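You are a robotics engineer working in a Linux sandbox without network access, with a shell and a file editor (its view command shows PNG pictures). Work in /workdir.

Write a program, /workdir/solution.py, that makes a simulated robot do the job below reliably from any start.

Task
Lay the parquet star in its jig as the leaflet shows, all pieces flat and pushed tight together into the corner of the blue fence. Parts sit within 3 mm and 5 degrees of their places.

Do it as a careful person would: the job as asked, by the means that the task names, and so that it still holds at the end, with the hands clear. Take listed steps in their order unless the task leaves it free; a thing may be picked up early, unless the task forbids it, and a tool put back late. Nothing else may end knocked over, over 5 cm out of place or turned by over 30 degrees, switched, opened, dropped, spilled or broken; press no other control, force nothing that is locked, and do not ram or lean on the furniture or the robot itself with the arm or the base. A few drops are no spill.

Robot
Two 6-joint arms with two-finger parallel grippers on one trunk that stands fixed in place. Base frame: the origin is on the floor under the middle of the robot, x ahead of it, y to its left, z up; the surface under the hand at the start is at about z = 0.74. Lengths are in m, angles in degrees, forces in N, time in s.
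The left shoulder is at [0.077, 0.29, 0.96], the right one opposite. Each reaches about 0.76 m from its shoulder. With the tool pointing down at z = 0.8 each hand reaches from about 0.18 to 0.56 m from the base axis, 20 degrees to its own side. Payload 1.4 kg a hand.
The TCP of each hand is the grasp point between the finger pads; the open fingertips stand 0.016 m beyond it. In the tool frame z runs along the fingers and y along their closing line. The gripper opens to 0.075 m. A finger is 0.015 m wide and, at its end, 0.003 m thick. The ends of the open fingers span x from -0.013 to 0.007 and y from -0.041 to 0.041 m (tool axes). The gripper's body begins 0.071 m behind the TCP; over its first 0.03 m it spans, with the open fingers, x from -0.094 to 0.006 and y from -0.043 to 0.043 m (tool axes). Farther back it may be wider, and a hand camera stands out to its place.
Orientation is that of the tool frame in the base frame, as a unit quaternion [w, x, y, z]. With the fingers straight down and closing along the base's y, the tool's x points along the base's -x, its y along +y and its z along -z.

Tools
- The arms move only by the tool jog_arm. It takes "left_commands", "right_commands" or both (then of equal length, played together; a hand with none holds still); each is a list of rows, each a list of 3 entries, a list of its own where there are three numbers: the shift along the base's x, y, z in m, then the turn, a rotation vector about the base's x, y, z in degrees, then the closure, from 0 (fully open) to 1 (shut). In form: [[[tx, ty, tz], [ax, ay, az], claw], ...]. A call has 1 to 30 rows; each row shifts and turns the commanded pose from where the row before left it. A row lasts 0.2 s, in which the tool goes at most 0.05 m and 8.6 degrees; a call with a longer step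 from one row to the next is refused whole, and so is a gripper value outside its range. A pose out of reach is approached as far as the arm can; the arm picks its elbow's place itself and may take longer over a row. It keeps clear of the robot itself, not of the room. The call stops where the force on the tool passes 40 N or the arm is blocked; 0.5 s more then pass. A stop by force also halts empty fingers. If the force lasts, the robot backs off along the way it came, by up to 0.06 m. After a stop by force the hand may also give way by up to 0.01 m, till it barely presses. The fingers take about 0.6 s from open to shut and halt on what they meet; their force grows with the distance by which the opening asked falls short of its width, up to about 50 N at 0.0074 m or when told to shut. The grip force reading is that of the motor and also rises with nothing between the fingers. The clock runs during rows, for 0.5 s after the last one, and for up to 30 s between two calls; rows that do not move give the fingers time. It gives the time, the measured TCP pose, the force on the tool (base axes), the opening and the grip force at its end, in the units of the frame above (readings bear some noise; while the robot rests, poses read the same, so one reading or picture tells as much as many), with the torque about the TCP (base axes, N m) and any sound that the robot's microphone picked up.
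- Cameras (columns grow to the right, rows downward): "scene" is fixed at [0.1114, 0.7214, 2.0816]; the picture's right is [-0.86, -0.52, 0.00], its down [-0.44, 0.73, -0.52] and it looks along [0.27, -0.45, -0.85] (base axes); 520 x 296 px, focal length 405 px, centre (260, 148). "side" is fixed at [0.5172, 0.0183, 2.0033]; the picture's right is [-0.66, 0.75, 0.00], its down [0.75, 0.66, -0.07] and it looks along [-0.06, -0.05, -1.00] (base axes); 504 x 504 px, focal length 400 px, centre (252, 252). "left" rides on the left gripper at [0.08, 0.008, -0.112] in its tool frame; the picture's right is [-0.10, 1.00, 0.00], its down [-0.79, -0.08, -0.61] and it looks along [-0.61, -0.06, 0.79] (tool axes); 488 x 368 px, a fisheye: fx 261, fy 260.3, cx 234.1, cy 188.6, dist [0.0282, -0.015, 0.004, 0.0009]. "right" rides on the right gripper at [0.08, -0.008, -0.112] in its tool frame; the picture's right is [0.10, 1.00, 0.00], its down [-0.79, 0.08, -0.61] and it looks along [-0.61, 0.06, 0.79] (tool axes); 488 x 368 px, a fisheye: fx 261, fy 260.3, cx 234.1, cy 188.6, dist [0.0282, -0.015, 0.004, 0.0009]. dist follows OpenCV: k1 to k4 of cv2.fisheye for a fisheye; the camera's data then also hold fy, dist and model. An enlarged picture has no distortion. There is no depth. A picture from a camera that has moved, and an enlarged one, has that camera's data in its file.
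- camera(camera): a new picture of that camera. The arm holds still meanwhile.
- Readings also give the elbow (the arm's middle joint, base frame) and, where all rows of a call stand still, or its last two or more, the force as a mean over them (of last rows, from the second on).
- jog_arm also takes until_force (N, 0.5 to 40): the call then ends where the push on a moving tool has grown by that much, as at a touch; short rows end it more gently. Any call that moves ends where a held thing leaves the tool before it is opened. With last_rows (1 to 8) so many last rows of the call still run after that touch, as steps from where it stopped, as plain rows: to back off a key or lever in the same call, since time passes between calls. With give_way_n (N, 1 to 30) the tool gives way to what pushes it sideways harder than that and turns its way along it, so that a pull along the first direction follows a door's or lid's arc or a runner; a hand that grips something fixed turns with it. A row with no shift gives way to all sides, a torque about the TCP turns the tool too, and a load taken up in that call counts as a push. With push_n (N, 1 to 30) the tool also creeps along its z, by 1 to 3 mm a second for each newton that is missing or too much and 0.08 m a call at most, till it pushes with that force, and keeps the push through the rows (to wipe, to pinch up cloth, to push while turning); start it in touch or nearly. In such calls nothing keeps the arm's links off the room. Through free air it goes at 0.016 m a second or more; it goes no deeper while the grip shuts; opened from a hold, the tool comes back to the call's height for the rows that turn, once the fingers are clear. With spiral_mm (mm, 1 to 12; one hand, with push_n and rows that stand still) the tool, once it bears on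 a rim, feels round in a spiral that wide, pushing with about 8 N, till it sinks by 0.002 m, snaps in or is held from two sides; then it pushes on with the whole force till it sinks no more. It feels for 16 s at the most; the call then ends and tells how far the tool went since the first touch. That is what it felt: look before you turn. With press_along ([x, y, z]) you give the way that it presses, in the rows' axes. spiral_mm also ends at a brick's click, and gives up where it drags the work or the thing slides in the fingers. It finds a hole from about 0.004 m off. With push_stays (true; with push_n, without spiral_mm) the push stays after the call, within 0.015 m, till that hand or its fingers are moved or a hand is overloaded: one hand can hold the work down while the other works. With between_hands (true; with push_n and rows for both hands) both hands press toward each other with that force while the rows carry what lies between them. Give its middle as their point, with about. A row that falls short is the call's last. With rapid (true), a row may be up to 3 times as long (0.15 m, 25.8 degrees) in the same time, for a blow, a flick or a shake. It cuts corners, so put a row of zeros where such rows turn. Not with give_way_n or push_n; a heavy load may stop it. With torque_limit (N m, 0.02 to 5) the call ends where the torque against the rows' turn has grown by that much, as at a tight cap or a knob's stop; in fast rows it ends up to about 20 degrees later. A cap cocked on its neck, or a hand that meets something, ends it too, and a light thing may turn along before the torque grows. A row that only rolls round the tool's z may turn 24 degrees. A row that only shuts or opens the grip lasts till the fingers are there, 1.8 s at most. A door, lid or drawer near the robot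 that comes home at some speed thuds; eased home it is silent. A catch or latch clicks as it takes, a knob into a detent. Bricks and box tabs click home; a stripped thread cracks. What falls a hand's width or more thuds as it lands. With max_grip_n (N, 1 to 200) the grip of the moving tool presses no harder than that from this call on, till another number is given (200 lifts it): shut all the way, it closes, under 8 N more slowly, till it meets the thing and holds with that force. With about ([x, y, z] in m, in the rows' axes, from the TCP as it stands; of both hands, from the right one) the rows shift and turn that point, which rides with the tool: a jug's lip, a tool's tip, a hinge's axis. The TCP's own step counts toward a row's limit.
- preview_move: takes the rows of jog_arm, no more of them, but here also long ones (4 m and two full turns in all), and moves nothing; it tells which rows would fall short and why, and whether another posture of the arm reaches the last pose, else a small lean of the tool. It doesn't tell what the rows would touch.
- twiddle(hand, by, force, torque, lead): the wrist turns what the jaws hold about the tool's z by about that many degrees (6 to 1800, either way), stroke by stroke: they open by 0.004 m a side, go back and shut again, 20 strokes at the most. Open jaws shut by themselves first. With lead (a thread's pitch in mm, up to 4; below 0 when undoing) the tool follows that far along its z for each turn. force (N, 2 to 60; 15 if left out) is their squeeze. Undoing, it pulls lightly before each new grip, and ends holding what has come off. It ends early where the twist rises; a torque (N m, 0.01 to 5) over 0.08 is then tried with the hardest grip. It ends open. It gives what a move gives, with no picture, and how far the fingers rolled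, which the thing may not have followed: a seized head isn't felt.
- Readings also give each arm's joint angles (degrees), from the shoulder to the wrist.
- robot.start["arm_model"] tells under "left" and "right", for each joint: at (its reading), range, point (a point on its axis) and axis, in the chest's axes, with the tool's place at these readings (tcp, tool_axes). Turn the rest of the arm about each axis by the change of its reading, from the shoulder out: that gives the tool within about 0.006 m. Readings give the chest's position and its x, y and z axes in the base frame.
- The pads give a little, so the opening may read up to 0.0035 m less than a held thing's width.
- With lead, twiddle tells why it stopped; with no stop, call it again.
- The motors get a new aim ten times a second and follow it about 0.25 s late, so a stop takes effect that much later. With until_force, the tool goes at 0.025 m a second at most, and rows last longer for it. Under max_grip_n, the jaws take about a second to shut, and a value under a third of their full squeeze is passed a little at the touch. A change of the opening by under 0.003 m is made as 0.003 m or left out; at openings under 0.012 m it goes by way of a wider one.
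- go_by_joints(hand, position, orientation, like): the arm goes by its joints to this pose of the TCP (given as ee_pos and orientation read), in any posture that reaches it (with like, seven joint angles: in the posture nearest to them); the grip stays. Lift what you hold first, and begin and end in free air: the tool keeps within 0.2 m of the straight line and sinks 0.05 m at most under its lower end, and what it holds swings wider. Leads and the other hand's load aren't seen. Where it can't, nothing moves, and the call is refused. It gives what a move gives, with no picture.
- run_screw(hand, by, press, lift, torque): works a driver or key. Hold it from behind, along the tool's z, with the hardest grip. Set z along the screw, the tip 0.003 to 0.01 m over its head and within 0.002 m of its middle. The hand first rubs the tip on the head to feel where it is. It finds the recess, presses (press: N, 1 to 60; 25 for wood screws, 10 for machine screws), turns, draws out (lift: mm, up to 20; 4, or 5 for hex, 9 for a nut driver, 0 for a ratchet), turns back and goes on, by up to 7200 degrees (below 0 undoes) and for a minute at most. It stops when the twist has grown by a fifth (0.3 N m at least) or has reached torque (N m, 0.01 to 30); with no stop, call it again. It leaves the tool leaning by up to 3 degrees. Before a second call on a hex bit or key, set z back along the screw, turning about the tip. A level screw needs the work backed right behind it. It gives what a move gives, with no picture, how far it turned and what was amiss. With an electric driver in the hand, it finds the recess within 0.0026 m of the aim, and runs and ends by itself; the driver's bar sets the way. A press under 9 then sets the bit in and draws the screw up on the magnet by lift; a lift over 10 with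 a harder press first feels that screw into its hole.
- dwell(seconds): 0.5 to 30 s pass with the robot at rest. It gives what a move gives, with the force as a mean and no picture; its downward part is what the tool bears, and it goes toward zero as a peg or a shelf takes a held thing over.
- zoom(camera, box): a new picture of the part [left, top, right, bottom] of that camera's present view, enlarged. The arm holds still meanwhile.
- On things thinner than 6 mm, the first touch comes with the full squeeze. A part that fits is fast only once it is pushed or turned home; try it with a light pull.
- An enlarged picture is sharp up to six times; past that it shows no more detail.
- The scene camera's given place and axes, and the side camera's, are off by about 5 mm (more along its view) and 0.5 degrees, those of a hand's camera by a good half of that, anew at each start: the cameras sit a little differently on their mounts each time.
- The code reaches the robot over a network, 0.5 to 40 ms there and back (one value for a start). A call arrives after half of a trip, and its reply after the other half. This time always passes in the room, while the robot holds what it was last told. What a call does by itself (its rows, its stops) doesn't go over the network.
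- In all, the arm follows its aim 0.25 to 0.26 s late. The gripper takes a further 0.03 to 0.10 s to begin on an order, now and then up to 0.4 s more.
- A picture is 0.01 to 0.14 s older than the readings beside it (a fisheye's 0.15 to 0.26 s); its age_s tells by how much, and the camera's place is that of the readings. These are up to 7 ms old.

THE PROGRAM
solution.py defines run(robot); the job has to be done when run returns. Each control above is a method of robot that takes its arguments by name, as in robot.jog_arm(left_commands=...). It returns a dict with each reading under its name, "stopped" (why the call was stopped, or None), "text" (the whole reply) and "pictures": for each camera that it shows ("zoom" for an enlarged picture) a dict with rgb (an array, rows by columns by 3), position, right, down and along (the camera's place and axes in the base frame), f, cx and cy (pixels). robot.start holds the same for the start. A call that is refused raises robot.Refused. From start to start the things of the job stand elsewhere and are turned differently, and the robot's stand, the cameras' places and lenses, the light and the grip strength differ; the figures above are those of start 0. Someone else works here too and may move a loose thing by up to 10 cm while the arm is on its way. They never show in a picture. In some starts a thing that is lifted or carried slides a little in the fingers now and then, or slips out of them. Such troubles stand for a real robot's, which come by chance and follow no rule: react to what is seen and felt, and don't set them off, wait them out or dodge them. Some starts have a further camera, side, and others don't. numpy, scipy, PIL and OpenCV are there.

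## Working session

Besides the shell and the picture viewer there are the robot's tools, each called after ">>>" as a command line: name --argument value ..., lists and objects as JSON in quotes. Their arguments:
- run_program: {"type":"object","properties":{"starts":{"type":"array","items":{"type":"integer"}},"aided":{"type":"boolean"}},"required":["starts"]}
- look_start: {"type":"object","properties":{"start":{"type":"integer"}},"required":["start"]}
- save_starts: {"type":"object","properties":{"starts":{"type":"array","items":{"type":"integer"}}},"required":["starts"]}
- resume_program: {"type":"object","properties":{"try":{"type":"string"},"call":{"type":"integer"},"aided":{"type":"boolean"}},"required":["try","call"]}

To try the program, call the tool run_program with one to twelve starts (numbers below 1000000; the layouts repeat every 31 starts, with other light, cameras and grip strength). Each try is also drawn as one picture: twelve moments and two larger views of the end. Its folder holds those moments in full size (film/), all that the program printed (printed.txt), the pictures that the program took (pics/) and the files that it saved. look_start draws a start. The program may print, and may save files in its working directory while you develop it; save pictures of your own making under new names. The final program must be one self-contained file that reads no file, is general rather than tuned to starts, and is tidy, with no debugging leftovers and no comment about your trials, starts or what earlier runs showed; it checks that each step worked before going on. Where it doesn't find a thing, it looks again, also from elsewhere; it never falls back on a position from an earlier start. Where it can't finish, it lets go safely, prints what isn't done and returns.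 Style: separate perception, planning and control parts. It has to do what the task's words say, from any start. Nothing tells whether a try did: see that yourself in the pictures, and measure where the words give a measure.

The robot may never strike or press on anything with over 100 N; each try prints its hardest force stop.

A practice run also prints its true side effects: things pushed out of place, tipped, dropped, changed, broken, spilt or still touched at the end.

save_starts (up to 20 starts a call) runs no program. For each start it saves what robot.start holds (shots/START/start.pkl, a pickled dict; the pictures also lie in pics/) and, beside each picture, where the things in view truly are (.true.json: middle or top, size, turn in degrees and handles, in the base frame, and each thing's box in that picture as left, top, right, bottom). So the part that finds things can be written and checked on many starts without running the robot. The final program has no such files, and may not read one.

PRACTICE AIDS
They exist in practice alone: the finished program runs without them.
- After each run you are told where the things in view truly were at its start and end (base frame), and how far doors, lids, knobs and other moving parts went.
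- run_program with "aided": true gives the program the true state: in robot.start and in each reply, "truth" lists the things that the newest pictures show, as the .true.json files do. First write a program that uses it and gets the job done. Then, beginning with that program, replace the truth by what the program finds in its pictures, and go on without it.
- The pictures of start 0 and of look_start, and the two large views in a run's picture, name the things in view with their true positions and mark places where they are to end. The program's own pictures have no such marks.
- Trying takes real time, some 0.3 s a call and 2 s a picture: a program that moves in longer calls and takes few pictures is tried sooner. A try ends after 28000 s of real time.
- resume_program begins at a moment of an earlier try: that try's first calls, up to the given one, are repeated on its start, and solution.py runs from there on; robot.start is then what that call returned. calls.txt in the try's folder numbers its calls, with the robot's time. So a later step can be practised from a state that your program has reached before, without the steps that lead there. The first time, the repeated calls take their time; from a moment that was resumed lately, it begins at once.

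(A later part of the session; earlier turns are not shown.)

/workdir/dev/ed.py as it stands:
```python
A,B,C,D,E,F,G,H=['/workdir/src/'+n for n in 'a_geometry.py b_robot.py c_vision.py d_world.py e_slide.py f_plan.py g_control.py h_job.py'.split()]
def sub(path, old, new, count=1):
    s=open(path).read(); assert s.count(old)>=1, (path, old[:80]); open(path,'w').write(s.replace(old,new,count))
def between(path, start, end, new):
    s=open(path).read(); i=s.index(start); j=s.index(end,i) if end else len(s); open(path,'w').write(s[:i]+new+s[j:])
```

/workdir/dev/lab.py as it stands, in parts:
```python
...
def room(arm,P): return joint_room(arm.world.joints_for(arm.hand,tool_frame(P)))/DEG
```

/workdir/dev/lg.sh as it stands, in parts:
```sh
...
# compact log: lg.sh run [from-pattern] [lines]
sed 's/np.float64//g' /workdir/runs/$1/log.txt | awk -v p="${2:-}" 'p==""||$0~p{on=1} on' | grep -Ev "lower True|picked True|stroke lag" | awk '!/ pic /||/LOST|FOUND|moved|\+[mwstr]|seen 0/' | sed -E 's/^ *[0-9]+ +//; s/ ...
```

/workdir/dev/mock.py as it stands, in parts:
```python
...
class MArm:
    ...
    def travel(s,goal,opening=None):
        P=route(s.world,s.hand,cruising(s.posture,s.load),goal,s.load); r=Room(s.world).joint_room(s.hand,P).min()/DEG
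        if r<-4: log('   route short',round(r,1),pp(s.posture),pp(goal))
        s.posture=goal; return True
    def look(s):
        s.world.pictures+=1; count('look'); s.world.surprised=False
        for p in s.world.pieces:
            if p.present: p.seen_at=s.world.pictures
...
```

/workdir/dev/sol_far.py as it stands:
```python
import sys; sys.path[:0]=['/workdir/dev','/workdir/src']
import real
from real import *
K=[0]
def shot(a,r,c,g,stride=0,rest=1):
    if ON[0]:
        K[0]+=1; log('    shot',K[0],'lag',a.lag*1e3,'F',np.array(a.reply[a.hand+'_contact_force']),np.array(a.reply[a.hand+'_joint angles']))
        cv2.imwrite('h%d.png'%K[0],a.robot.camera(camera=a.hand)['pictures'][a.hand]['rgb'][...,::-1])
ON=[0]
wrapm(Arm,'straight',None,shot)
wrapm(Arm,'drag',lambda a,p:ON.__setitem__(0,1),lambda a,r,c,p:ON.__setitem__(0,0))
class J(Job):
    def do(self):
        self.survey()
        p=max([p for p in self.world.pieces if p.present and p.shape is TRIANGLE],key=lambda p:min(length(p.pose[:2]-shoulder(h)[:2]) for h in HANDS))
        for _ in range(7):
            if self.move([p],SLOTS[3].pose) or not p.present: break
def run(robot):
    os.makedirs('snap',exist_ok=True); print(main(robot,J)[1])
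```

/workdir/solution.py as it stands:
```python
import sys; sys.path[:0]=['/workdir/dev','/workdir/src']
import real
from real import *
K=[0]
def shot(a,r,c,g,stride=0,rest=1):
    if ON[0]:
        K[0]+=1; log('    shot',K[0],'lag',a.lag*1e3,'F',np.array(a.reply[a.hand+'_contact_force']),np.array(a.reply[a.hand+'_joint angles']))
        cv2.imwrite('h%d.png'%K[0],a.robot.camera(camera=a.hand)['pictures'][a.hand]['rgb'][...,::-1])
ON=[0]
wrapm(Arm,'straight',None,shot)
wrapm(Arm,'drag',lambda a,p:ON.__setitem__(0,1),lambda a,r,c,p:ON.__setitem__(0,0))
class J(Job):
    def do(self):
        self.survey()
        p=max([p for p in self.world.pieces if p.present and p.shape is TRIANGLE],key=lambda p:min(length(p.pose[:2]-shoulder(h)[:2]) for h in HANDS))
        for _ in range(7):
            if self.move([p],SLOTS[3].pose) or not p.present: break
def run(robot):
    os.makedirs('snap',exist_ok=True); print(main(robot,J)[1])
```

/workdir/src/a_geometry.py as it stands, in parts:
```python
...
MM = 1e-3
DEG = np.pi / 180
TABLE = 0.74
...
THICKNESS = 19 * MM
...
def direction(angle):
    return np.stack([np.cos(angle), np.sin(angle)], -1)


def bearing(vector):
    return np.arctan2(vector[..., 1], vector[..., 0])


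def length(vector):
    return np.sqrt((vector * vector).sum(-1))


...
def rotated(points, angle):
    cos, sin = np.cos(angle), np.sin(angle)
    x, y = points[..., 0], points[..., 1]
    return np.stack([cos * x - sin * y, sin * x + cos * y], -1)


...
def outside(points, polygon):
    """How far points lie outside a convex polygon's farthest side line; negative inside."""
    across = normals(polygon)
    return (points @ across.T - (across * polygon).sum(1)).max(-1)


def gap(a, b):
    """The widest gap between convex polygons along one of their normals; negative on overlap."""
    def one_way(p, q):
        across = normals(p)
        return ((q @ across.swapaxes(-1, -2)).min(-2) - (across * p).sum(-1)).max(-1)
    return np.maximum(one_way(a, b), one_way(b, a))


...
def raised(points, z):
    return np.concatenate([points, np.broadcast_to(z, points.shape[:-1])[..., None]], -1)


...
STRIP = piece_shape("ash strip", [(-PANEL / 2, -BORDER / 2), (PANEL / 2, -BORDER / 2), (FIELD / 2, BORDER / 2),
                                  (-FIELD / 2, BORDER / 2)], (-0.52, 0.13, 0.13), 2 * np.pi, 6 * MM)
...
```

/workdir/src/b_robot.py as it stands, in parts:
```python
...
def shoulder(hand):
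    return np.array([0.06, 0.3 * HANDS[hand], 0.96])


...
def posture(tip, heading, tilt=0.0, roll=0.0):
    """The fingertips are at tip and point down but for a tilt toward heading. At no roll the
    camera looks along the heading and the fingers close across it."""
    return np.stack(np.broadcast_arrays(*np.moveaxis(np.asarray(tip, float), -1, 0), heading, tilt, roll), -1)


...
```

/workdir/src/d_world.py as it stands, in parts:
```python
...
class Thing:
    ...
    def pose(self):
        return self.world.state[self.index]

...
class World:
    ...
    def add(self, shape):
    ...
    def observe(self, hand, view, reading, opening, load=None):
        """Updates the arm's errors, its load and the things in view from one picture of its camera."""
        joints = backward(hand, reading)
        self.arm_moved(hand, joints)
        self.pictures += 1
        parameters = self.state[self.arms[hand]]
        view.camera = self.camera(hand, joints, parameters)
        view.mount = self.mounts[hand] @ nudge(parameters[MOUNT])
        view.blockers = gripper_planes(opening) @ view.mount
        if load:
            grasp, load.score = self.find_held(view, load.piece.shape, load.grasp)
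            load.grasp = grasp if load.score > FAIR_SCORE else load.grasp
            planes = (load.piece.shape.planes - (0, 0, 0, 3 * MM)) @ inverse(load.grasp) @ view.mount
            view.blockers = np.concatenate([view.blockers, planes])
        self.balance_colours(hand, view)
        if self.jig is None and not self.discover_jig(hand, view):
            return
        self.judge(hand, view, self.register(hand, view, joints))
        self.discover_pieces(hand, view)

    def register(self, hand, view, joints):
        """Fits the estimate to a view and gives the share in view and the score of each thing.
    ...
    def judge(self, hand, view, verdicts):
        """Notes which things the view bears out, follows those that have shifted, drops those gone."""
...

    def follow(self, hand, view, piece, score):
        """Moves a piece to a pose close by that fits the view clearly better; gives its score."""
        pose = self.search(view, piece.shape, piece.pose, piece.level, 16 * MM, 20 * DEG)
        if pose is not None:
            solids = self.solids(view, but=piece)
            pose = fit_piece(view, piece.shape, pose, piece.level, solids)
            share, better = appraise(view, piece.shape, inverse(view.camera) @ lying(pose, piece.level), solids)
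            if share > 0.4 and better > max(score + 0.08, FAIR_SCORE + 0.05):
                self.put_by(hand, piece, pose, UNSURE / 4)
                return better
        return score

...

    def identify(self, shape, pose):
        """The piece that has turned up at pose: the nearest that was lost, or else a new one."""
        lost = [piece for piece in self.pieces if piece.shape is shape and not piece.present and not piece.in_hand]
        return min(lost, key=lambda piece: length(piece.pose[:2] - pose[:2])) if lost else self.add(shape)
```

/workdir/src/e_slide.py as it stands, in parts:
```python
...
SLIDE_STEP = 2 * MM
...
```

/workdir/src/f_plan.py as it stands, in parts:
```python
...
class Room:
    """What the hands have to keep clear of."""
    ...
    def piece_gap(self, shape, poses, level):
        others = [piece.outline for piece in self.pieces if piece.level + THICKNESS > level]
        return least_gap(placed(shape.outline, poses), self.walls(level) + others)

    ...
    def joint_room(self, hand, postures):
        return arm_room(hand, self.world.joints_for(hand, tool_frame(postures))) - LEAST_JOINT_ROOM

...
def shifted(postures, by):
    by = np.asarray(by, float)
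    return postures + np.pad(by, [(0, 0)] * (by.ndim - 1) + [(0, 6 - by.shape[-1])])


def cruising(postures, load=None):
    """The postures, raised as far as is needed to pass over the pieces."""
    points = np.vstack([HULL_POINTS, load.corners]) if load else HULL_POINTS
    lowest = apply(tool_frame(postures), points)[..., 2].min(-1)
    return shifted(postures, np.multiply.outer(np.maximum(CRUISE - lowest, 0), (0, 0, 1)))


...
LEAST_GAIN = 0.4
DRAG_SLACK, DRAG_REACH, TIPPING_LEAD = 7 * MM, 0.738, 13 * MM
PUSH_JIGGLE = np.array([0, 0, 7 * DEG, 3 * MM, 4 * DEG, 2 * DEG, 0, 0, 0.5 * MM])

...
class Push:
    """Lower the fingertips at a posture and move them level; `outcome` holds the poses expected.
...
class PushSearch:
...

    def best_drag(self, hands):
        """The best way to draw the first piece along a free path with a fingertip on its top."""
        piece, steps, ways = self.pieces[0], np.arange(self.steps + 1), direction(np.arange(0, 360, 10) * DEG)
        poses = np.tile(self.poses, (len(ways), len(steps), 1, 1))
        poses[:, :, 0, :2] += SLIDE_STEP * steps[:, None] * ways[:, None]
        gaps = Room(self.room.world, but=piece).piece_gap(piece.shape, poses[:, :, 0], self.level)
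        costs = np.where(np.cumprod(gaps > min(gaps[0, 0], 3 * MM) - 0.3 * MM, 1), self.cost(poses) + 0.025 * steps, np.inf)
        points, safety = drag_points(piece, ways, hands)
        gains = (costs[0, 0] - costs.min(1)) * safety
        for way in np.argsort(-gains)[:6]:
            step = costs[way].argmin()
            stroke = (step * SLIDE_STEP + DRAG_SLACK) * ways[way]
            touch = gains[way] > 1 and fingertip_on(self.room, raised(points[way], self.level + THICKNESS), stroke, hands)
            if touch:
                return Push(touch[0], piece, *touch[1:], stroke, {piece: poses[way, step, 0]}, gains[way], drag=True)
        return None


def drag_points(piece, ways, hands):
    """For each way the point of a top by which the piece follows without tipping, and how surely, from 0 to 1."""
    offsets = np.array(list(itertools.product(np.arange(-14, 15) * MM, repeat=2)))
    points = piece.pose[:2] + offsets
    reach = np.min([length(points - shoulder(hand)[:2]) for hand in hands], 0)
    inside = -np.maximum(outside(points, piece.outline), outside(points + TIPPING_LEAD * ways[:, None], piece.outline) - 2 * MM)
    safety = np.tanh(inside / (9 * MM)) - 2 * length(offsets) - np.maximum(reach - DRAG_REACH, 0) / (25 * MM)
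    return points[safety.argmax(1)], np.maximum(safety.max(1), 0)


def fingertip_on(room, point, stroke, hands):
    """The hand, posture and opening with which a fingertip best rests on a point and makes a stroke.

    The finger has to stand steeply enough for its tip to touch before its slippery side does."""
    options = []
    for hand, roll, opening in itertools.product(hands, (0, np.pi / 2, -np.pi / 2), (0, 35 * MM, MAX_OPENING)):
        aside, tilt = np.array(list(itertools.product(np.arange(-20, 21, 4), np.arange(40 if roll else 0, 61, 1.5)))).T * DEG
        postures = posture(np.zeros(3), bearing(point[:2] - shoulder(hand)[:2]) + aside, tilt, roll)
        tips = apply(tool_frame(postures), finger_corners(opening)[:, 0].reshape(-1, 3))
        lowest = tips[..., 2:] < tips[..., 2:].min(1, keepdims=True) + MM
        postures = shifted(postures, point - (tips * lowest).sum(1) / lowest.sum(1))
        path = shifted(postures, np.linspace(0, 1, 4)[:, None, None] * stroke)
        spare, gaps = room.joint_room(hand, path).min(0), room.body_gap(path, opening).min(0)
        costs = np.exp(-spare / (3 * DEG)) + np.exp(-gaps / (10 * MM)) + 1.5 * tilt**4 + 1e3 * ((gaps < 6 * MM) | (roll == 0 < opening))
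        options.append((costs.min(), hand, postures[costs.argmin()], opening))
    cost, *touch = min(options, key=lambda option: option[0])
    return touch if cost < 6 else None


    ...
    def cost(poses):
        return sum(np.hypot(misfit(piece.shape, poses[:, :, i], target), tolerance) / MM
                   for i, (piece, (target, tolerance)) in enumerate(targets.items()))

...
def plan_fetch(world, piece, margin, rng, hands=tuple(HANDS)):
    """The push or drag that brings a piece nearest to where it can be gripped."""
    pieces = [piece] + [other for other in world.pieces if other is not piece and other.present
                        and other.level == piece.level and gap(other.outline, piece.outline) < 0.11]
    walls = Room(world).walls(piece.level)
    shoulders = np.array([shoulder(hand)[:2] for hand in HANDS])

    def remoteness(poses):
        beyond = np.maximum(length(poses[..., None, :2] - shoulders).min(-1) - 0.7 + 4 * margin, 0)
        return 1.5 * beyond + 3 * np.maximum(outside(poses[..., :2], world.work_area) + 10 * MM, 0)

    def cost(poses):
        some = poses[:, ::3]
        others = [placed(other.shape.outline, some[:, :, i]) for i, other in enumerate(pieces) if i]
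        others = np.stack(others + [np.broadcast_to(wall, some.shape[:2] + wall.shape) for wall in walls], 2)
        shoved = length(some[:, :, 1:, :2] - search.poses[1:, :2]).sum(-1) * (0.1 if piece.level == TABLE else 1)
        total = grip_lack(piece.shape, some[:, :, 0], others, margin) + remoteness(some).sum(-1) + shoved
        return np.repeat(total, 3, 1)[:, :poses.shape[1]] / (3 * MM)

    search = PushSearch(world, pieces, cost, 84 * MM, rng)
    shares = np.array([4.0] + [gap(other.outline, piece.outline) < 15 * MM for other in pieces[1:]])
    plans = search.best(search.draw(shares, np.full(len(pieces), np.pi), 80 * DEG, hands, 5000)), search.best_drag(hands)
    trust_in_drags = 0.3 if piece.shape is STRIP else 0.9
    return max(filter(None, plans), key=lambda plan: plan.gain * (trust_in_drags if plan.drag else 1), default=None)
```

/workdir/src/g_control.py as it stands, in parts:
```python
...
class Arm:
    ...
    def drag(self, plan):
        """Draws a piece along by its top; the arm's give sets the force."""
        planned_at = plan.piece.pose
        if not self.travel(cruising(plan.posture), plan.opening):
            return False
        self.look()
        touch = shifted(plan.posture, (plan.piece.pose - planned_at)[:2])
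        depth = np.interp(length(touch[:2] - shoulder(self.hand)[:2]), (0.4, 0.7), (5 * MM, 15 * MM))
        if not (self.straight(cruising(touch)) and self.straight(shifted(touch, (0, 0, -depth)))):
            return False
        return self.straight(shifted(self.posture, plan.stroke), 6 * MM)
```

>>> run_program --starts '[22,19]'

```text
start 22: the program ran to its end; ended at 126 s after 51 calls; force stops 0; side effects: none; picture: runs/027_start22/film.png
truly, at the start (base frame, m): maple diamond middle [0.249, 0.123, 0.749], turned -130.0 degrees; walnut diamond middle [0.25, -0.32, 0.749], turned 60.0 degrees; maple diamond middle [0.371, 0.107, 0.749], turned 176.0 degrees; walnut diamond middle [0.25, -0.195, 0.749], turned -71.0 degrees; maple diamond middle [0.274, -0.466, 0.749], turned 36.0 degrees; walnut diamond middle [0.243, 0.251, 0.749], turned -142.0 degrees; maple diamond middle [0.498, -0.591, 0.749], turned -161.0 degrees; walnut diamond middle [0.359, 0.229, 0.749], turned -101.0 degrees; oak square middle [0.409, 0.392, 0.749], turned -7.0 degrees; cherry triangle middle [0.787, 0.162, 0.749], turned -84.0 degrees; ash border strip middle [0.515, 0.205, 0.749], turned -90.0 degrees; oak square middle [0.411, -0.46, 0.749], turned 121.0 degrees; cherry triangle middle [0.662, -0.472, 0.749], turned -91.0 degrees; ash border strip middle [0.513, -0.408, 0.749], turned -84.0 degrees; oak square middle [0.446, 0.2, 0.749], turned 53.0 degrees; cherry triangle middle [0.316, 0.372, 0.749], turned 176.0 degrees
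truly, at the end (base frame, m): maple diamond middle [0.249, 0.123, 0.749], turned -130.0 degrees; walnut diamond middle [0.25, -0.32, 0.749], turned 60.0 degrees; maple diamond middle [0.371, 0.107, 0.749], turned 176.0 degrees; walnut diamond middle [0.25, -0.195, 0.749], turned -71.0 degrees; maple diamond middle [0.274, -0.466, 0.749], turned 36.0 degrees; walnut diamond middle [0.243, 0.251, 0.749], turned -142.0 degrees; maple diamond middle [0.498, -0.591, 0.749], turned -161.0 degrees; walnut diamond middle [0.359, 0.229, 0.749], turned -101.0 degrees; oak square middle [0.409, 0.392, 0.749], turned -7.0 degrees; cherry triangle middle [0.791, 0.156, 0.749], turned -83.0 degrees; ash border strip middle [0.515, 0.205, 0.749], turned -90.0 degrees; oak square middle [0.411, -0.46, 0.749], turned 121.0 degrees; cherry triangle middle [0.662, -0.472, 0.749], turned -91.0 degrees; ash border strip middle [0.513, -0.408, 0.749], turned -84.0 degrees; oak square middle [0.446, 0.2, 0.749], turned 53.0 degrees; cherry triangle middle [0.316, 0.372, 0.749], turned 176.0 degrees
DONE {'fetch': 7, 'push': 2} cpu 25 max err 0.0

start 19: the program ran to its end; ended at 222 s after 107 calls; force stops 0; side effects: none; picture: runs/027_start19/film.png
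truly, at the start (base frame, m): maple diamond middle [0.345, 0.314, 0.749], turned 80.0 degrees; walnut diamond middle [0.34, -0.038, 0.749], turned -99.0 degrees; maple diamond middle [0.43, 0.353, 0.749], turned -86.0 degrees; walnut diamond middle [0.333, -0.177, 0.749], turned -108.0 degrees; maple diamond middle [0.327, -0.328, 0.749], turned 85.0 degrees; walnut diamond middle [0.334, 0.469, 0.749], turned 94.0 degrees; maple diamond middle [0.438, -0.294, 0.749], turned -100.0 degrees; walnut diamond middle [0.429, 0.484, 0.749], turned -81.0 degrees; oak square middle [0.533, 0.302, 0.749], turned -24.0 degrees; cherry triangle middle [0.788, 0.443, 0.749], turned -83.0 degrees; ash border strip middle [0.51, 0.638, 0.749], turned 10.0 degrees; oak square middle [0.525, -0.104, 0.749], turned -142.0 degrees; cherry triangle middle [0.527, -0.24, 0.749], turned -177.0 degrees; ash border strip middle [0.611, -0.228, 0.749], turned -93.0 degrees; oak square middle [0.513, 0.394, 0.749], turned 99.0 degrees; cherry triangle middle [0.521, 0.532, 0.749], turned -10.0 degrees
truly, at the end (base frame, m): maple diamond middle [0.345, 0.314, 0.749], turned 80.0 degrees; walnut diamond middle [0.34, -0.038, 0.749], turned -99.0 degrees; maple diamond middle [0.43, 0.353, 0.749], turned -86.0 degrees; walnut diamond middle [0.333, -0.177, 0.749], turned -108.0 degrees; maple diamond middle [0.327, -0.328, 0.749], turned 85.0 degrees; walnut diamond middle [0.334, 0.469, 0.749], turned 94.0 degrees; maple diamond middle [0.438, -0.294, 0.749], turned -100.0 degrees; walnut diamond middle [0.429, 0.484, 0.749], turned -81.0 degrees; oak square middle [0.531, 0.302, 0.749], turned -23.0 degrees; cherry triangle middle [0.621, 0.287, 0.749], turned -80.0 degrees; ash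 border strip middle [0.51, 0.638, 0.749], turned 10.0 degrees; oak square middle [0.525, -0.104, 0.749], turned -142.0 degrees; cherry triangle middle [0.527, -0.24, 0.749], turned -177.0 degrees; ash border strip middle [0.611, -0.228, 0.749], turned -93.0 degrees; oak square middle [0.513, 0.394, 0.749], turned 99.0 degrees; cherry triangle middle [0.521, 0.532, 0.749], turned -10.0 degrees
DONE {'fetch': 7, 'push': 7} cpu 28 max err 0.0
```

```bash
cd /workdir; for s in 22 19; do sed 's/np.float64//g' runs/027_start$s/log.txt | awk '/fetch/{on=1} on' | grep -v "stroke lag" | sed -E 's/^ *[0-9]+ +//; s/([0-9]\.[0-9])[0-9]/\1/g; s/  +/ /g' | cut -c1-170 | head -24; echo; done
```

```text
fetch ['t3']
pic 15 l tip [-0.4 0.1 0.7] seen 1 0.8 
PUSH left t3 (791,150,-84) (781,202,750 h-11 t58 r63) open 0 by [ -0. -12.] gain 1.2 expect (790,148,-81)
lower True [-1.0 0.4 0.1] F [ 0.7 -0.3 1.6]
pic 16 l tip [-0.6 0.8 -0.4] seen 1 0.9 t3 moved 6
pushed (794,144,-83) miss [ 3.6 -4.1 ] -2.2 | 
fetch ['t3']
pic 17 l tip [-0.1 -0.6 0.6] seen 1 0.9 
DRAG left t3 (796,143,-84) (794,155,761 h-23 t60 r90) open 0 by [-45. 79.] gain 5.8 expect (754,216,-84)
pic 18 l tip [1.6 0.8 0.0] seen 1 0.9 
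shot 1 lag [-0.9 0.0 -4.8 ] F [ 6.9 -1.4 -0.6] [ 11.9 79.4 0. 38.7 5.4 81. -97.8]
shot 2 lag [ 5.6 -0.9 14.5] F [-2. -0.7 4.5] [ 11.9 90.4 0. 31.6 -1.4 81.1 -98.1]
shot 3 lag [-0.6 -1.5 -1.8] F [ 5.5 -1.3 -3.3] [ 4.7 73.1 0. 70.7 -19.7 74.6 -102. ]
pic 19 l tip [ 0.4 -0.3 1.6] seen 1 0.9 t3 moved 85
pushed (801,146,-84) miss [ 47.7 -70.2] -0.4 | 
fetch ['t3']
fetch ['t3']
fetch ['t3']
fetch ['t3']
fetch ['t3']
DONE {'fetch': 7, 'push': 2} cpu 25


fetch ['t5']
pic 15 l tip [-8.5 -0.6 9.5] seen 1 0.8 
pic 16 l tip [ 3.7 -0.1 -5.0] seen 2 0.7 
DRAG left t5 (784,425,-85) (801,418,776 h-7 t60 r90) open 35 by [-86. -31.] gain 41.8 expect (705,396,-85)
pic 17 l tip [-1.7 1.1 2.3] seen 1 0.8 
shot 1 lag [0.2 0.6 2.1] F [-6.9 -1.3 1.7] [ -10. 82. 0. 31.8 8.4 76.7 -103. ]
shot 2 lag [ 1.3 -0.0 13.6] F [-6.2 -1.1 4.9] [ -9.9 89.4 0. 29.3 1.9 76.9 -103.4]
shot 3 lag [ 1.5 -0.7 0.8] F [ 5.4 1.7 -2.1] [ -7.8 66.2 0. 81.9 -26.1 78.6 -102.4]
pic 18 l tip [ 0.2 -1.0 -0.9] seen 1 0.6 LOST r4 0.7 +t20(784,424,-84)
pic 19 l tip [-0.2 -0.7 0.6] seen 3 0.8 t5 moved 62
pic 20 l tip [-7.4 -4.9 6.8] seen 2 0.8 t5 moved 29
pushed (787,421,-86) miss [81.5 24.8] -0.8 | 
fetch ['t5']
pic 21 l tip [-0.4 -0.7 1.4] seen 2 0.8 
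DRAG left t5 (789,422,-85) (796,416,761 h-7 t60 r90) open 0 by [-70. -58.] gain 33.7 expect (724,368,-85)
pic 22 l tip [ 1.9 5.7 -0.9] seen 2 0.8 
shot 4 lag [ 0.4 0.2 -1.3] F [-3.4 0.5 -0.9] [ -10.1 78.7 0. 39.6 4.7 76.7 -103.2]
shot 5 lag [ 6.7 0.7 16.4] F [-2.1 -0.2 5. ] [ -10.1 90.3 0. 31.7 -1.7 76.7 -103.7]
shot 6 lag [ 1.2 0.9 -0.5] F [ 4.4 1.2 -1.9] [ -4.9 70. 0. 78.7 -26.3 80.9 -100.9]
pic 23 l tip [0.0 0.9 0.0] seen 2 0.8 t5 moved 85
pushed (790,422,-85) miss [65.1 54.0] 0.0 | 
fetch ['t5']
DRAG left t5 (790,422,-85) (797,416,761 h-7 t60 r90) open 0 by [-70. -58.] gain 32.2 expect (725,368,-85)
pic 24 l tip [1.8 2.6 2.2] seen 2 0.9 
```

```bash
cd /workdir; sed 's/np.float64//g' runs/027_start19/log.txt | awk '/fetch/{on=1} on' | grep -E "DRAG|PUSH|pushed|shot" | sed -E 's/^ *[0-9]+ +//; s/([0-9]\.[0-9])[0-9]/\1/g; s/  +/ /g' | cut -c1-120 | tail -24; python - <<'E'
import cv2,numpy as np
ims=[]
for d,n in [('22',2),('19',2),('19',5),('19',8),('19',11),('19',14)]:
    im=cv2.imread('/workdir/runs/027_start%s/h%d.png'%(d,n))
    if im is None: continue
    ims.append(cv2.resize(np.clip(im[100:260,110:330].astype(float)*1.8,0,255).astype(np.uint8),None,fx=2.2,fy=2.2,interpolation=cv2.INTER_CUBIC))
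while len(ims)<6: ims.append(ims[0]*0)
cv2.imwrite('/tmp/a.png',np.vstack([np.hstack(ims[:3]),np.hstack(ims[3:])]))
E
```

```text
DRAG left t5 (789,422,-85) (796,416,761 h-7 t60 r90) open 0 by [-70. -58.] gain 33.7 expect (724,368,-85)
shot 4 lag [ 0.4 0.2 -1.3] F [-3.4 0.5 -0.9] [ -10.1 78.7 0. 39.6 4.7 76.7 -103.2]
shot 5 lag [ 6.7 0.7 16.4] F [-2.1 -0.2 5. ] [ -10.1 90.3 0. 31.7 -1.7 76.7 -103.7]
shot 6 lag [ 1.2 0.9 -0.5] F [ 4.4 1.2 -1.9] [ -4.9 70. 0. 78.7 -26.3 80.9 -100.9]
pushed (790,422,-85) miss [65.1 54.0] 0.0 | 
DRAG left t5 (790,422,-85) (797,416,761 h-7 t60 r90) open 0 by [-70. -58.] gain 32.2 expect (725,368,-85)
shot 7 lag [-1.5 -0.8 -4.5] F [ 8. 2. -2.8] [ -9.9 77.6 0. 42.3 4.1 76.4 -103.3]
shot 8 lag [ 8.2 0.6 19.1] F [3.3 0.6 4.1] [ -9.9 89. 0. 34.9 -4.2 76.3 -103.7]
shot 9 lag [1.3 1.4 1.6] F [ 5.3 0.9 -2.6] [ -4.6 69.5 0. 80.1 -27.6 81.2 -100.6]
pushed (789,420,-87) miss [63.4 52.8] -1.9 | 
DRAG left t5 (789,420,-87) (795,413,761 h-7 t58 r90) open 0 by [-70. -58.] gain 36.7 expect (724,366,-87)
shot 10 lag [-1.2 -0.3 -3.2] F [ 5.6 0.4 -1.8] [ -9.3 77.4 0. 41.7 6.3 76.9 -103.1]
shot 11 lag [10.4 0.4 21.7] F [2.6 0.6 4.3] [ -9.2 89.1 0. 33.2 -0.8 76.8 -103.7]
shot 12 lag [3.8 1.6 4.7] F [ 4.9 1.5 -2. ] [ -4. 68.9 0. 79.5 -24.5 81.6 -100.6]
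pushed (787,419,-88) miss [62.9 52.5] -0.9 | 
DRAG left t5 (787,419,-88) (794,412,761 h-7 t58 r90) open 0 by [-70. -58.] gain 41.6 expect (723,365,-88)
shot 13 lag [ 0.7 -0.1 3.1] F [-7.9 -1.5 1.7] [ -9. 77.3 0. 41.7 7. 76.8 -103. ]
shot 14 lag [12.6 0.5 26.5] F [-4.9 -0.7 6.1] [ -9. 88.9 0. 34.2 -1.7 76.6 -103.5]
shot 15 lag [14.3 6.1 26.7] F [4.5 1. 2.1] [ -3.8 68.8 0. 79.8 -28.4 82.2 -101.4]
pushed (710,364,-86) miss [-13.4 -0.5] 2.0 | 
PUSH left t5 (710,364,-86) (759,377,750 h12 t49 r-45) open 0 by [-66. -51.] gain 78.9 expect (651,334,-129)
pushed (655,315,-83) miss [ 3.8 -18.5] 46.7 | 
PUSH left t5 (655,315,-83) (670,350,749 h16 t32 r0) open 0 by [-40. -50.] gain 40.6 expect (635,274,-46)
pushed (621,272,-81) miss [-14.4 -2.8] -34.3 | 
```

View /tmp/a.png

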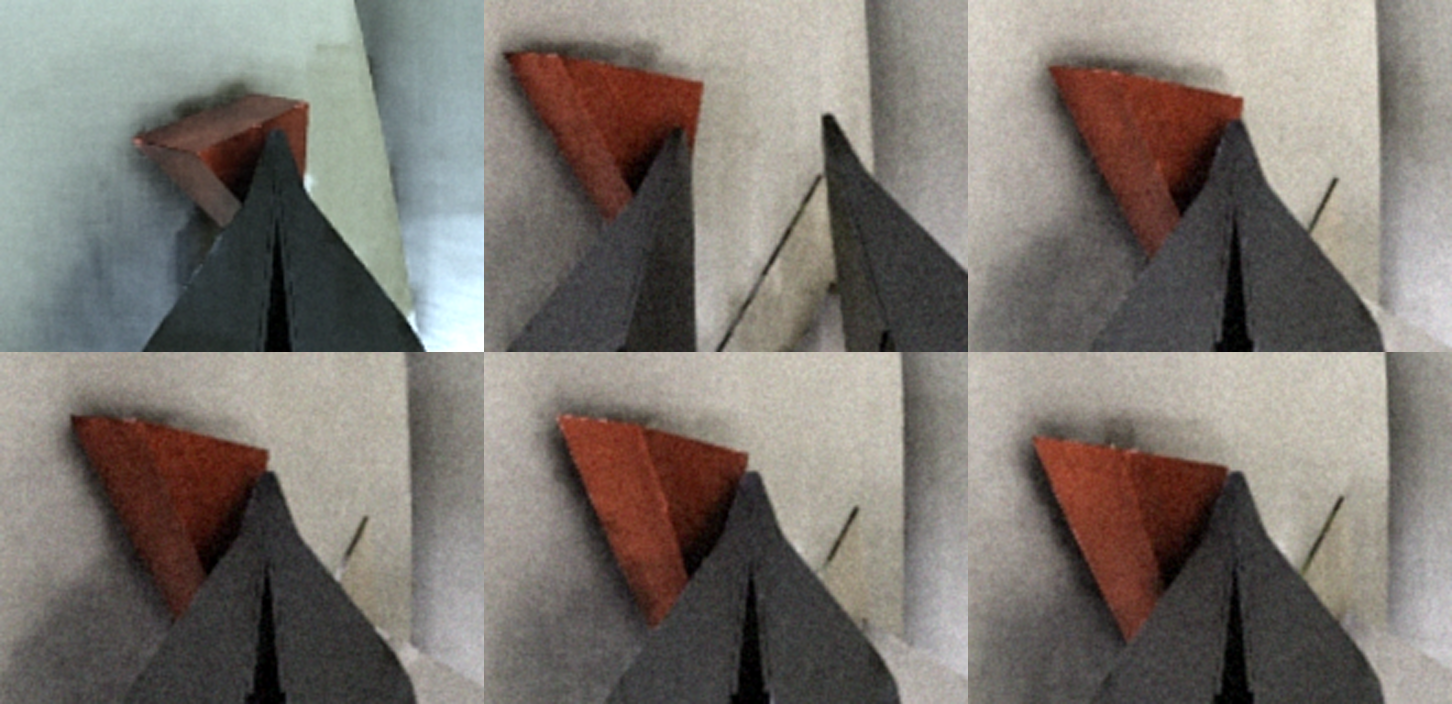

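```bash
cd /workdir; cat > /tmp/e1.py <<'E'
import sys; sys.path[:0]=['/workdir/dev']
from ed import *
between(F,'''    def best_drag(self, hands):''','''def fingertip_on(''','''    def best_drag(self, hands):
        """The best way to draw the first piece along a free path with a finger on its top."""
        piece, steps, ways = self.pieces[0], np.arange(self.steps + 1), direction(np.arange(0, 360, 10) * DEG)
        poses = np.tile(self.poses, (len(ways), len(steps), 1, 1))
        poses[:, :, 0, :2] += SLIDE_STEP * steps[:, None] * ways[:, None]
        gaps = Room(self.room.world, but=piece).piece_gap(piece.shape, poses[:, :, 0], self.level)
        hand = min(hands, key=lambda hand: length(piece.pose[:2] - shoulder(hand)[:2]))
        tips, safety, spans = drag_points(self.room, hand, piece, ways)
        free = np.cumprod(gaps > min(gaps[0, 0], 3 * MM) - 0.3 * MM, 1) * (SLIDE_STEP * steps <= spans[:, None])
        costs = np.where(free, self.cost(poses) + 0.025 * steps, np.inf)
        gains = (costs[0, 0] - costs.min(1)) * safety
        for way in np.argsort(-gains)[:6]:
            step = costs[way].argmin()
            stroke = (step * SLIDE_STEP + DRAG_SLACK) * ways[way]
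            touch = gains[way] > LEAST_GAIN and fingertip_on(self.room, raised(tips[way], self.level + THICKNESS), stroke, [hand])
            if touch:
                return Push(hand, piece, *touch[1:], stroke, {piece: poses[way, step, 0]}, gains[way], drag=True)
        return None


def fingertip_reach(room, hand, outward):
    """How far from its shoulder a hand lays a fingertip on a piece that lies in this direction."""
    radii = np.arange(0.68, 0.78, MM)[:, None]
    tips = raised(shoulder(hand)[:2] + radii * outward, TABLE + THICKNESS + 2 * MM)[:, None]
    postures = posture(tips, bearing(outward) + np.array([-16, 16]) * DEG, FLATTEST_FINGER, np.array([90, -90]) * DEG)
    return (radii * (room.joint_room(hand, postures) > 0)).max()


def drag_points(room, hand, piece, ways):
    """For each way: where the fingertip should come down, how surely the piece follows (0 to 1), and
    how far the finger could slip on it before it tips.

    A finger holds best where its tip reaches over the far edge, so that its slope hooks the piece."""
    outward = direction(bearing(piece.pose[:2] - shoulder(hand)[:2]))
    tips = piece.pose[:2] + np.array(list(itertools.product(np.arange(-36, 37, 2) * MM, repeat=2)))
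    tips = tips[length(tips - shoulder(hand)[:2]) < fingertip_reach(room, hand, outward)]
    if not len(tips):
        return np.zeros_like(ways), np.zeros(len(ways)), np.zeros(len(ways))
    underside = np.array([(-back, side * (6 + back / 3)) for back in range(0, 15, 2) for side in (0, -1, 1)]) * MM
    errors = np.vstack([(0, 0), 3 * MM * direction(np.arange(6) * np.pi / 3)])
    points = tips[:, None, None] + errors[:, None] + rotated(underside, bearing(outward))
    over = outside(points, piece.outline) < 0
    touches = np.take_along_axis(points, over.argmax(-1)[..., None, None], 2)[:, :, 0]
    steady = np.tanh(-outside(touches + TIPPING_LEAD * ways[:, None, None], piece.outline) / (5 * MM))
    hooked = (underside[over.argmax(-1), 0] < 0) * np.maximum(-ways @ outward, 0)[:, None, None]
    safety = (over.any(-1) * steady * (0.4 + 0.6 * hooked)).mean(-1) - 2 * length(tips - piece.pose[:2])
    for failed in room.world.mishaps:
        safety -= 0.2 * np.exp(-(length(tips - failed[:2]) / (8 * MM)) ** 2)
    best = safety.argmax(1)
    slips = touches[best, :1] + (TIPPING_LEAD / 2 + np.arange(1, 60)[:, None] * MM) * ways[:, None]
    return tips[best], np.maximum(safety.max(1), 0), np.maximum((outside(slips, piece.outline) < 0).sum(1) * MM, 12 * MM)


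''')
sub(F,'DRAG_SLACK, DRAG_REACH, TIPPING_LEAD = 7 * MM, 0.738, 13 * MM\n','DRAG_SLACK, TIPPING_LEAD, FLATTEST_FINGER = 7 * MM, 12 * MM, 61 * DEG\n')
sub(F,"np.arange(40 if roll else 0, 61, 1.5)))).T * DEG","np.arange(FLATTEST_FINGER / DEG, 40 if roll else 0, -1.5)))).T * DEG")
sub(F,'''    trust_in_drags = 0.3 if piece.shape is STRIP else 0.9
    return max(filter(None, plans), key=lambda plan: plan.gain * (trust_in_drags if plan.drag else 1), default=None)''','''    return max(filter(None, plans), key=lambda plan: plan.gain, default=None)''')
sub(G,'''        planned_at = plan.piece.pose
        if not self.travel(cruising(plan.posture), plan.opening):
            return False
        self.look()
        touch = shifted(plan.posture, (plan.piece.pose - planned_at)[:2])
''','''        planned_at = plan.piece.pose
        if not self.travel(cruising(plan.posture), plan.opening):
            return False
        self.look()
        touch = shifted(plan.posture, (plan.piece.pose - planned_at)[:2])
        self.world.mishaps.append(plan.posture)
''')
sub(D,'''        self.judge(hand, view, self.register(hand, view, joints))
''','''        self.judge(hand, view, self.register(hand, view, joints))
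        self.drop_doubles()
''')
sub(D,'''    def follow(self, hand, view, piece, score):''','''    def drop_doubles(self):
        """Where two pieces seem to lie in one place, there is only the one that was known first or shows better."""
        for older, newer in itertools.combinations(self.pieces, 2):
            if older.present and newer.present and length(older.pose[:2] - newer.pose[:2]) < 0.1 and gap(older.outline, newer.outline) < -18 * MM:
                if older.shape is newer.shape and older.seen_at >= newer.seen_at:
                    newer.present = False
                elif older.seen_at == newer.seen_at == self.pictures:
                    min(older, newer, key=lambda piece: piece.score).present = False

    def follow(self, hand, view, piece, score):''')
between(D,'''    def identify(self, shape, pose):''',None,'''    def identify(self, shape, pose):
        """The piece that has turned up at pose: the nearest that was lost or is unsure, or else a new one."""
        def astray(piece):
            spread = np.sqrt(self.covariance[piece.index[:2], piece.index[:2]].max())
            return not piece.present or (piece.seen_at < self.pictures and length(piece.pose[:2] - pose[:2]) < 4.5 * spread)

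        kin = [piece for piece in self.pieces if piece.shape is shape and not piece.in_hand and astray(piece)]
        return min(kin, key=lambda piece: length(piece.pose[:2] - pose[:2])) if kin else self.add(shape)
''')
E
python /tmp/e1.py; sed -i 's/range(7)/range(9)/' dev/sol_far.py; cp dev/sol_far.py solution.py; cd dev; timeout 200 python mock.py 19; grep -E "DRAG|PUSH.* t[0-9]+ \(7" /tmp/mock/19.txt | cut -c1-150
```

```text
19 DONE {'look': 90, 'carry': 22, 'push': 33, 'fetch': 7} cpu 61 max err 1.4
  38 DRAG left t9 (782,442,-83) (797,464,761 h-3 t61 r90) open 0 by [-24. -20.] gain 14.7 expect (763,427,-83)
  38 PUSH left t9 (763,427,-83) (772,378,750 h8 t54 r-55) open 0 by [-47.  55.] gain 46.8 expect (750,460,-136)
  39 DRAG left t9 (749,462,-138) (784,459,775 h-3 t55 r90) open 35 by [-52. -19.] gain 36.2 expect (704,445,-138)
  40 DRAG left t9 (704,445,-138) (743,442,772 h-4 t41 r90) open 35 by [-37. -22.] gain 24.9 expect (673,427,-138)
```

>>> run_program --starts '[22,19]'

```text
start 22: the program ran to its end; ended at 107 s after 38 calls; force stops 0; side effects: none; picture: runs/028_start22/film.png
truly, at the start (base frame, m): maple diamond middle [0.249, 0.123, 0.749], turned -130.0 degrees; walnut diamond middle [0.25, -0.32, 0.749], turned 60.0 degrees; maple diamond middle [0.371, 0.107, 0.749], turned 176.0 degrees; walnut diamond middle [0.25, -0.195, 0.749], turned -71.0 degrees; maple diamond middle [0.274, -0.466, 0.749], turned 36.0 degrees; walnut diamond middle [0.243, 0.251, 0.749], turned -142.0 degrees; maple diamond middle [0.498, -0.591, 0.749], turned -161.0 degrees; walnut diamond middle [0.359, 0.229, 0.749], turned -101.0 degrees; oak square middle [0.409, 0.392, 0.749], turned -7.0 degrees; cherry triangle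 middle [0.787, 0.162, 0.749], turned -84.0 degrees; ash border strip middle [0.515, 0.205, 0.749], turned -90.0 degrees; oak square middle [0.411, -0.46, 0.749], turned 121.0 degrees; cherry triangle middle [0.662, -0.472, 0.749], turned -91.0 degrees; ash border strip middle [0.513, -0.408, 0.749], turned -84.0 degrees; oak square middle [0.446, 0.2, 0.749], turned 53.0 degrees; cherry triangle middle [0.316, 0.372, 0.749], turned 176.0 degrees
truly, at the end (base frame, m): maple diamond middle [0.249, 0.123, 0.749], turned -130.0 degrees; walnut diamond middle [0.25, -0.32, 0.749], turned 60.0 degrees; maple diamond middle [0.371, 0.107, 0.749], turned 176.0 degrees; walnut diamond middle [0.25, -0.195, 0.749], turned -71.0 degrees; maple diamond middle [0.274, -0.466, 0.749], turned 36.0 degrees; walnut diamond middle [0.243, 0.251, 0.749], turned -142.0 degrees; maple diamond middle [0.498, -0.591, 0.749], turned -161.0 degrees; walnut diamond middle [0.359, 0.229, 0.749], turned -101.0 degrees; oak square middle [0.409, 0.392, 0.749], turned -7.0 degrees; cherry triangle middle [0.795, 0.135, 0.749], turned -64.0 degrees; ash border strip middle [0.515, 0.205, 0.749], turned -90.0 degrees; oak square middle [0.411, -0.46, 0.749], turned 121.0 degrees; cherry triangle middle [0.662, -0.472, 0.749], turned -91.0 degrees; ash border strip middle [0.513, -0.408, 0.749], turned -84.0 degrees; oak square middle [0.446, 0.2, 0.749], turned 53.0 degrees; cherry triangle middle [0.316, 0.372, 0.749], turned 176.0 degrees
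DONE {'fetch': 9, 'push': 1} cpu 27 max err 0.0

start 19: the program ran to its end; ended at 307 s after 140 calls; force stops 0; side effects: none; picture: runs/028_start19/film.png
truly, at the start (base frame, m): maple diamond middle [0.345, 0.314, 0.749], turned 80.0 degrees; walnut diamond middle [0.34, -0.038, 0.749], turned -99.0 degrees; maple diamond middle [0.43, 0.353, 0.749], turned -86.0 degrees; walnut diamond middle [0.333, -0.177, 0.749], turned -108.0 degrees; maple diamond middle [0.327, -0.328, 0.749], turned 85.0 degrees; walnut diamond middle [0.334, 0.469, 0.749], turned 94.0 degrees; maple diamond middle [0.438, -0.294, 0.749], turned -100.0 degrees; walnut diamond middle [0.429, 0.484, 0.749], turned -81.0 degrees; oak square middle [0.533, 0.302, 0.749], turned -24.0 degrees; cherry triangle middle [0.788, 0.443, 0.749], turned -83.0 degrees; ash border strip middle [0.51, 0.638, 0.749], turned 10.0 degrees; oak square middle [0.525, -0.104, 0.749], turned -142.0 degrees; cherry triangle middle [0.527, -0.24, 0.749], turned -177.0 degrees; ash border strip middle [0.611, -0.228, 0.749], turned -93.0 degrees; oak square middle [0.513, 0.394, 0.749], turned 99.0 degrees; cherry triangle middle [0.521, 0.532, 0.749], turned -10.0 degrees
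truly, at the end (base frame, m): maple diamond middle [0.345, 0.314, 0.749], turned 80.0 degrees; walnut diamond middle [0.34, -0.038, 0.749], turned -99.0 degrees; maple diamond middle [0.43, 0.353, 0.749], turned -86.0 degrees; walnut diamond middle [0.333, -0.177, 0.749], turned -108.0 degrees; maple diamond middle [0.327, -0.328, 0.749], turned 85.0 degrees; walnut diamond middle [0.334, 0.469, 0.749], turned 94.0 degrees; maple diamond middle [0.438, -0.294, 0.749], turned -100.0 degrees; walnut diamond middle [0.429, 0.484, 0.749], turned -81.0 degrees; oak square middle [0.533, 0.302, 0.749], turned -24.0 degrees; cherry triangle middle [0.585, 0.095, 0.761], turned 89.0 degrees; ash border strip middle [0.508, 0.641, 0.749], turned 12.0 degrees; oak square middle [0.525, -0.104, 0.749], turned -142.0 degrees; cherry triangle middle [0.527, -0.24, 0.749], turned -177.0 degrees; ash border strip middle [0.611, -0.228, 0.749], turned -93.0 degrees; oak square middle [0.513, 0.394, 0.749], turned 99.0 degrees; cherry triangle middle [0.521, 0.532, 0.749], turned -10.0 degrees
DONE {'search': 1, 'fetch': 8, 'push': 8, 'carry': 1} cpu 35 max err 0.0
```

```bash
cd /workdir; for s in 22 19; do sed 's/np.float64//g' runs/028_start$s/log.txt | awk '/fetch/{on=1} on' | grep -E "DRAG|PUSH|pushed|stroke|CARRY|carried|LOST|\+" | sed -E 's/^ *[0-9]+ +//; s/([0-9]\.[0-9])[0-9]/\1/g; s/  +/ /g' | cut -c1-130 | head -30; echo; done
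```

```text
PUSH left t3 (791,147,-84) (785,201,749 h-15 t56 r75) open 0 by [-12. -46.] gain 10.0 expect (796,120,-57)
stroke lag [-1.4 0.3 -3.4] F [-3.8 1. -0.2]
pushed (805,118,-65) miss [ 9.1 -1.9] -7.8 | 

DRAG left t19 (788,427,-83) (803,401,761 h-8 t61 r90) open 0 by [-19. -3.] gain 7.0 expect (776,425,-83)
stroke lag [ 7.1 1.3 14.2] F [3.4 1.5 0.5]
pushed (781,428,-88) miss [4.7 3.6] -4.6 | 
PUSH left t19 (781,428,-88) (785,375,750 h17 t57 r-59) open 0 by [-11. 57.] gain 25.5 expect (773,463,-114)
stroke lag [ 2.9 -1.6 4.4] F [-4.1 -1.6 1.1]
pushed (778,465,-88) miss [5.2 2. ] 26.0 | 
DRAG left t19 (778,465,-88) (795,443,761 h-5 t61 r90) open 0 by [-19. 0.] gain 14.4 expect (766,465,-88)
stroke lag [ 7.2 -0.0 14.5] F [ 7. 0.9 -0.4]
pushed (766,468,-91) miss [-0.2 2.9] -3.1 | 
PUSH left t19 (766,468,-91) (781,419,749 h22 t55 r-75) open 0 by [-12. 34.] gain 9.2 expect (760,487,-107)
stroke lag [ 3.1 -1.8 3.9] F [ 2. -0.8 -0.5]
pushed (755,487,-93) miss [-4.5 -0.7] 13.6 | 
DRAG left t19 (755,487,-93) (781,505,776 h0 t59 r90) open 35 by [-27. -16.] gain 19.6 expect (735,475,-93)
stroke lag [10.1 3.5 19.5] F [5.8 3.2 0.6]
pushed (726,474,-87) miss [-8.6 -0.3 ] 5.9 | 
PUSH left t19 (726,474,-87) (736,431,750 h16 t48 r-31) open 0 by [-40. 74.] gain 39.0 expect (712,527,-140)
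stroke lag [ 3.4 -1.5 1.1] F [-1.1 -0.7 -0.2]
pushed (706,531,-116) miss [-6.7 4. ] 23.8 | 
PUSH left t19 (706,531,-116) (721,505,750 h24 t50 r0) open 0 by [-37. 31.] gain 13.9 expect (689,557,-127)
stroke lag [ 0.6 -1.6 -2.3] F [ 7. 1.7 -2.4]
pushed (693,558,-124) miss [4.0 0.7] 3.0 | 
PUSH left t19 (693,558,-124) (717,535,750 h34 t51 r-23) open 0 by [-67. 51.] gain 18.4 expect (632,605,-125)
stroke lag [ 5.1 -0.7 1.9] F [ 5.4 1.2 -1.2]
pushed (634,607,-126) miss [1.8 2. ] -1.0 | 
CARRY left t19 (634,607,-126) (641,607,749 h54 t45 r0) open 56 -> (-53,-121,90) final cost 2.3
pic 42 l tip [0.0 0.0 0.0] seen 1 0.7 J0.7 LOST t19 0.9
carried True off [ 2.1 -5.7] -1.3
```

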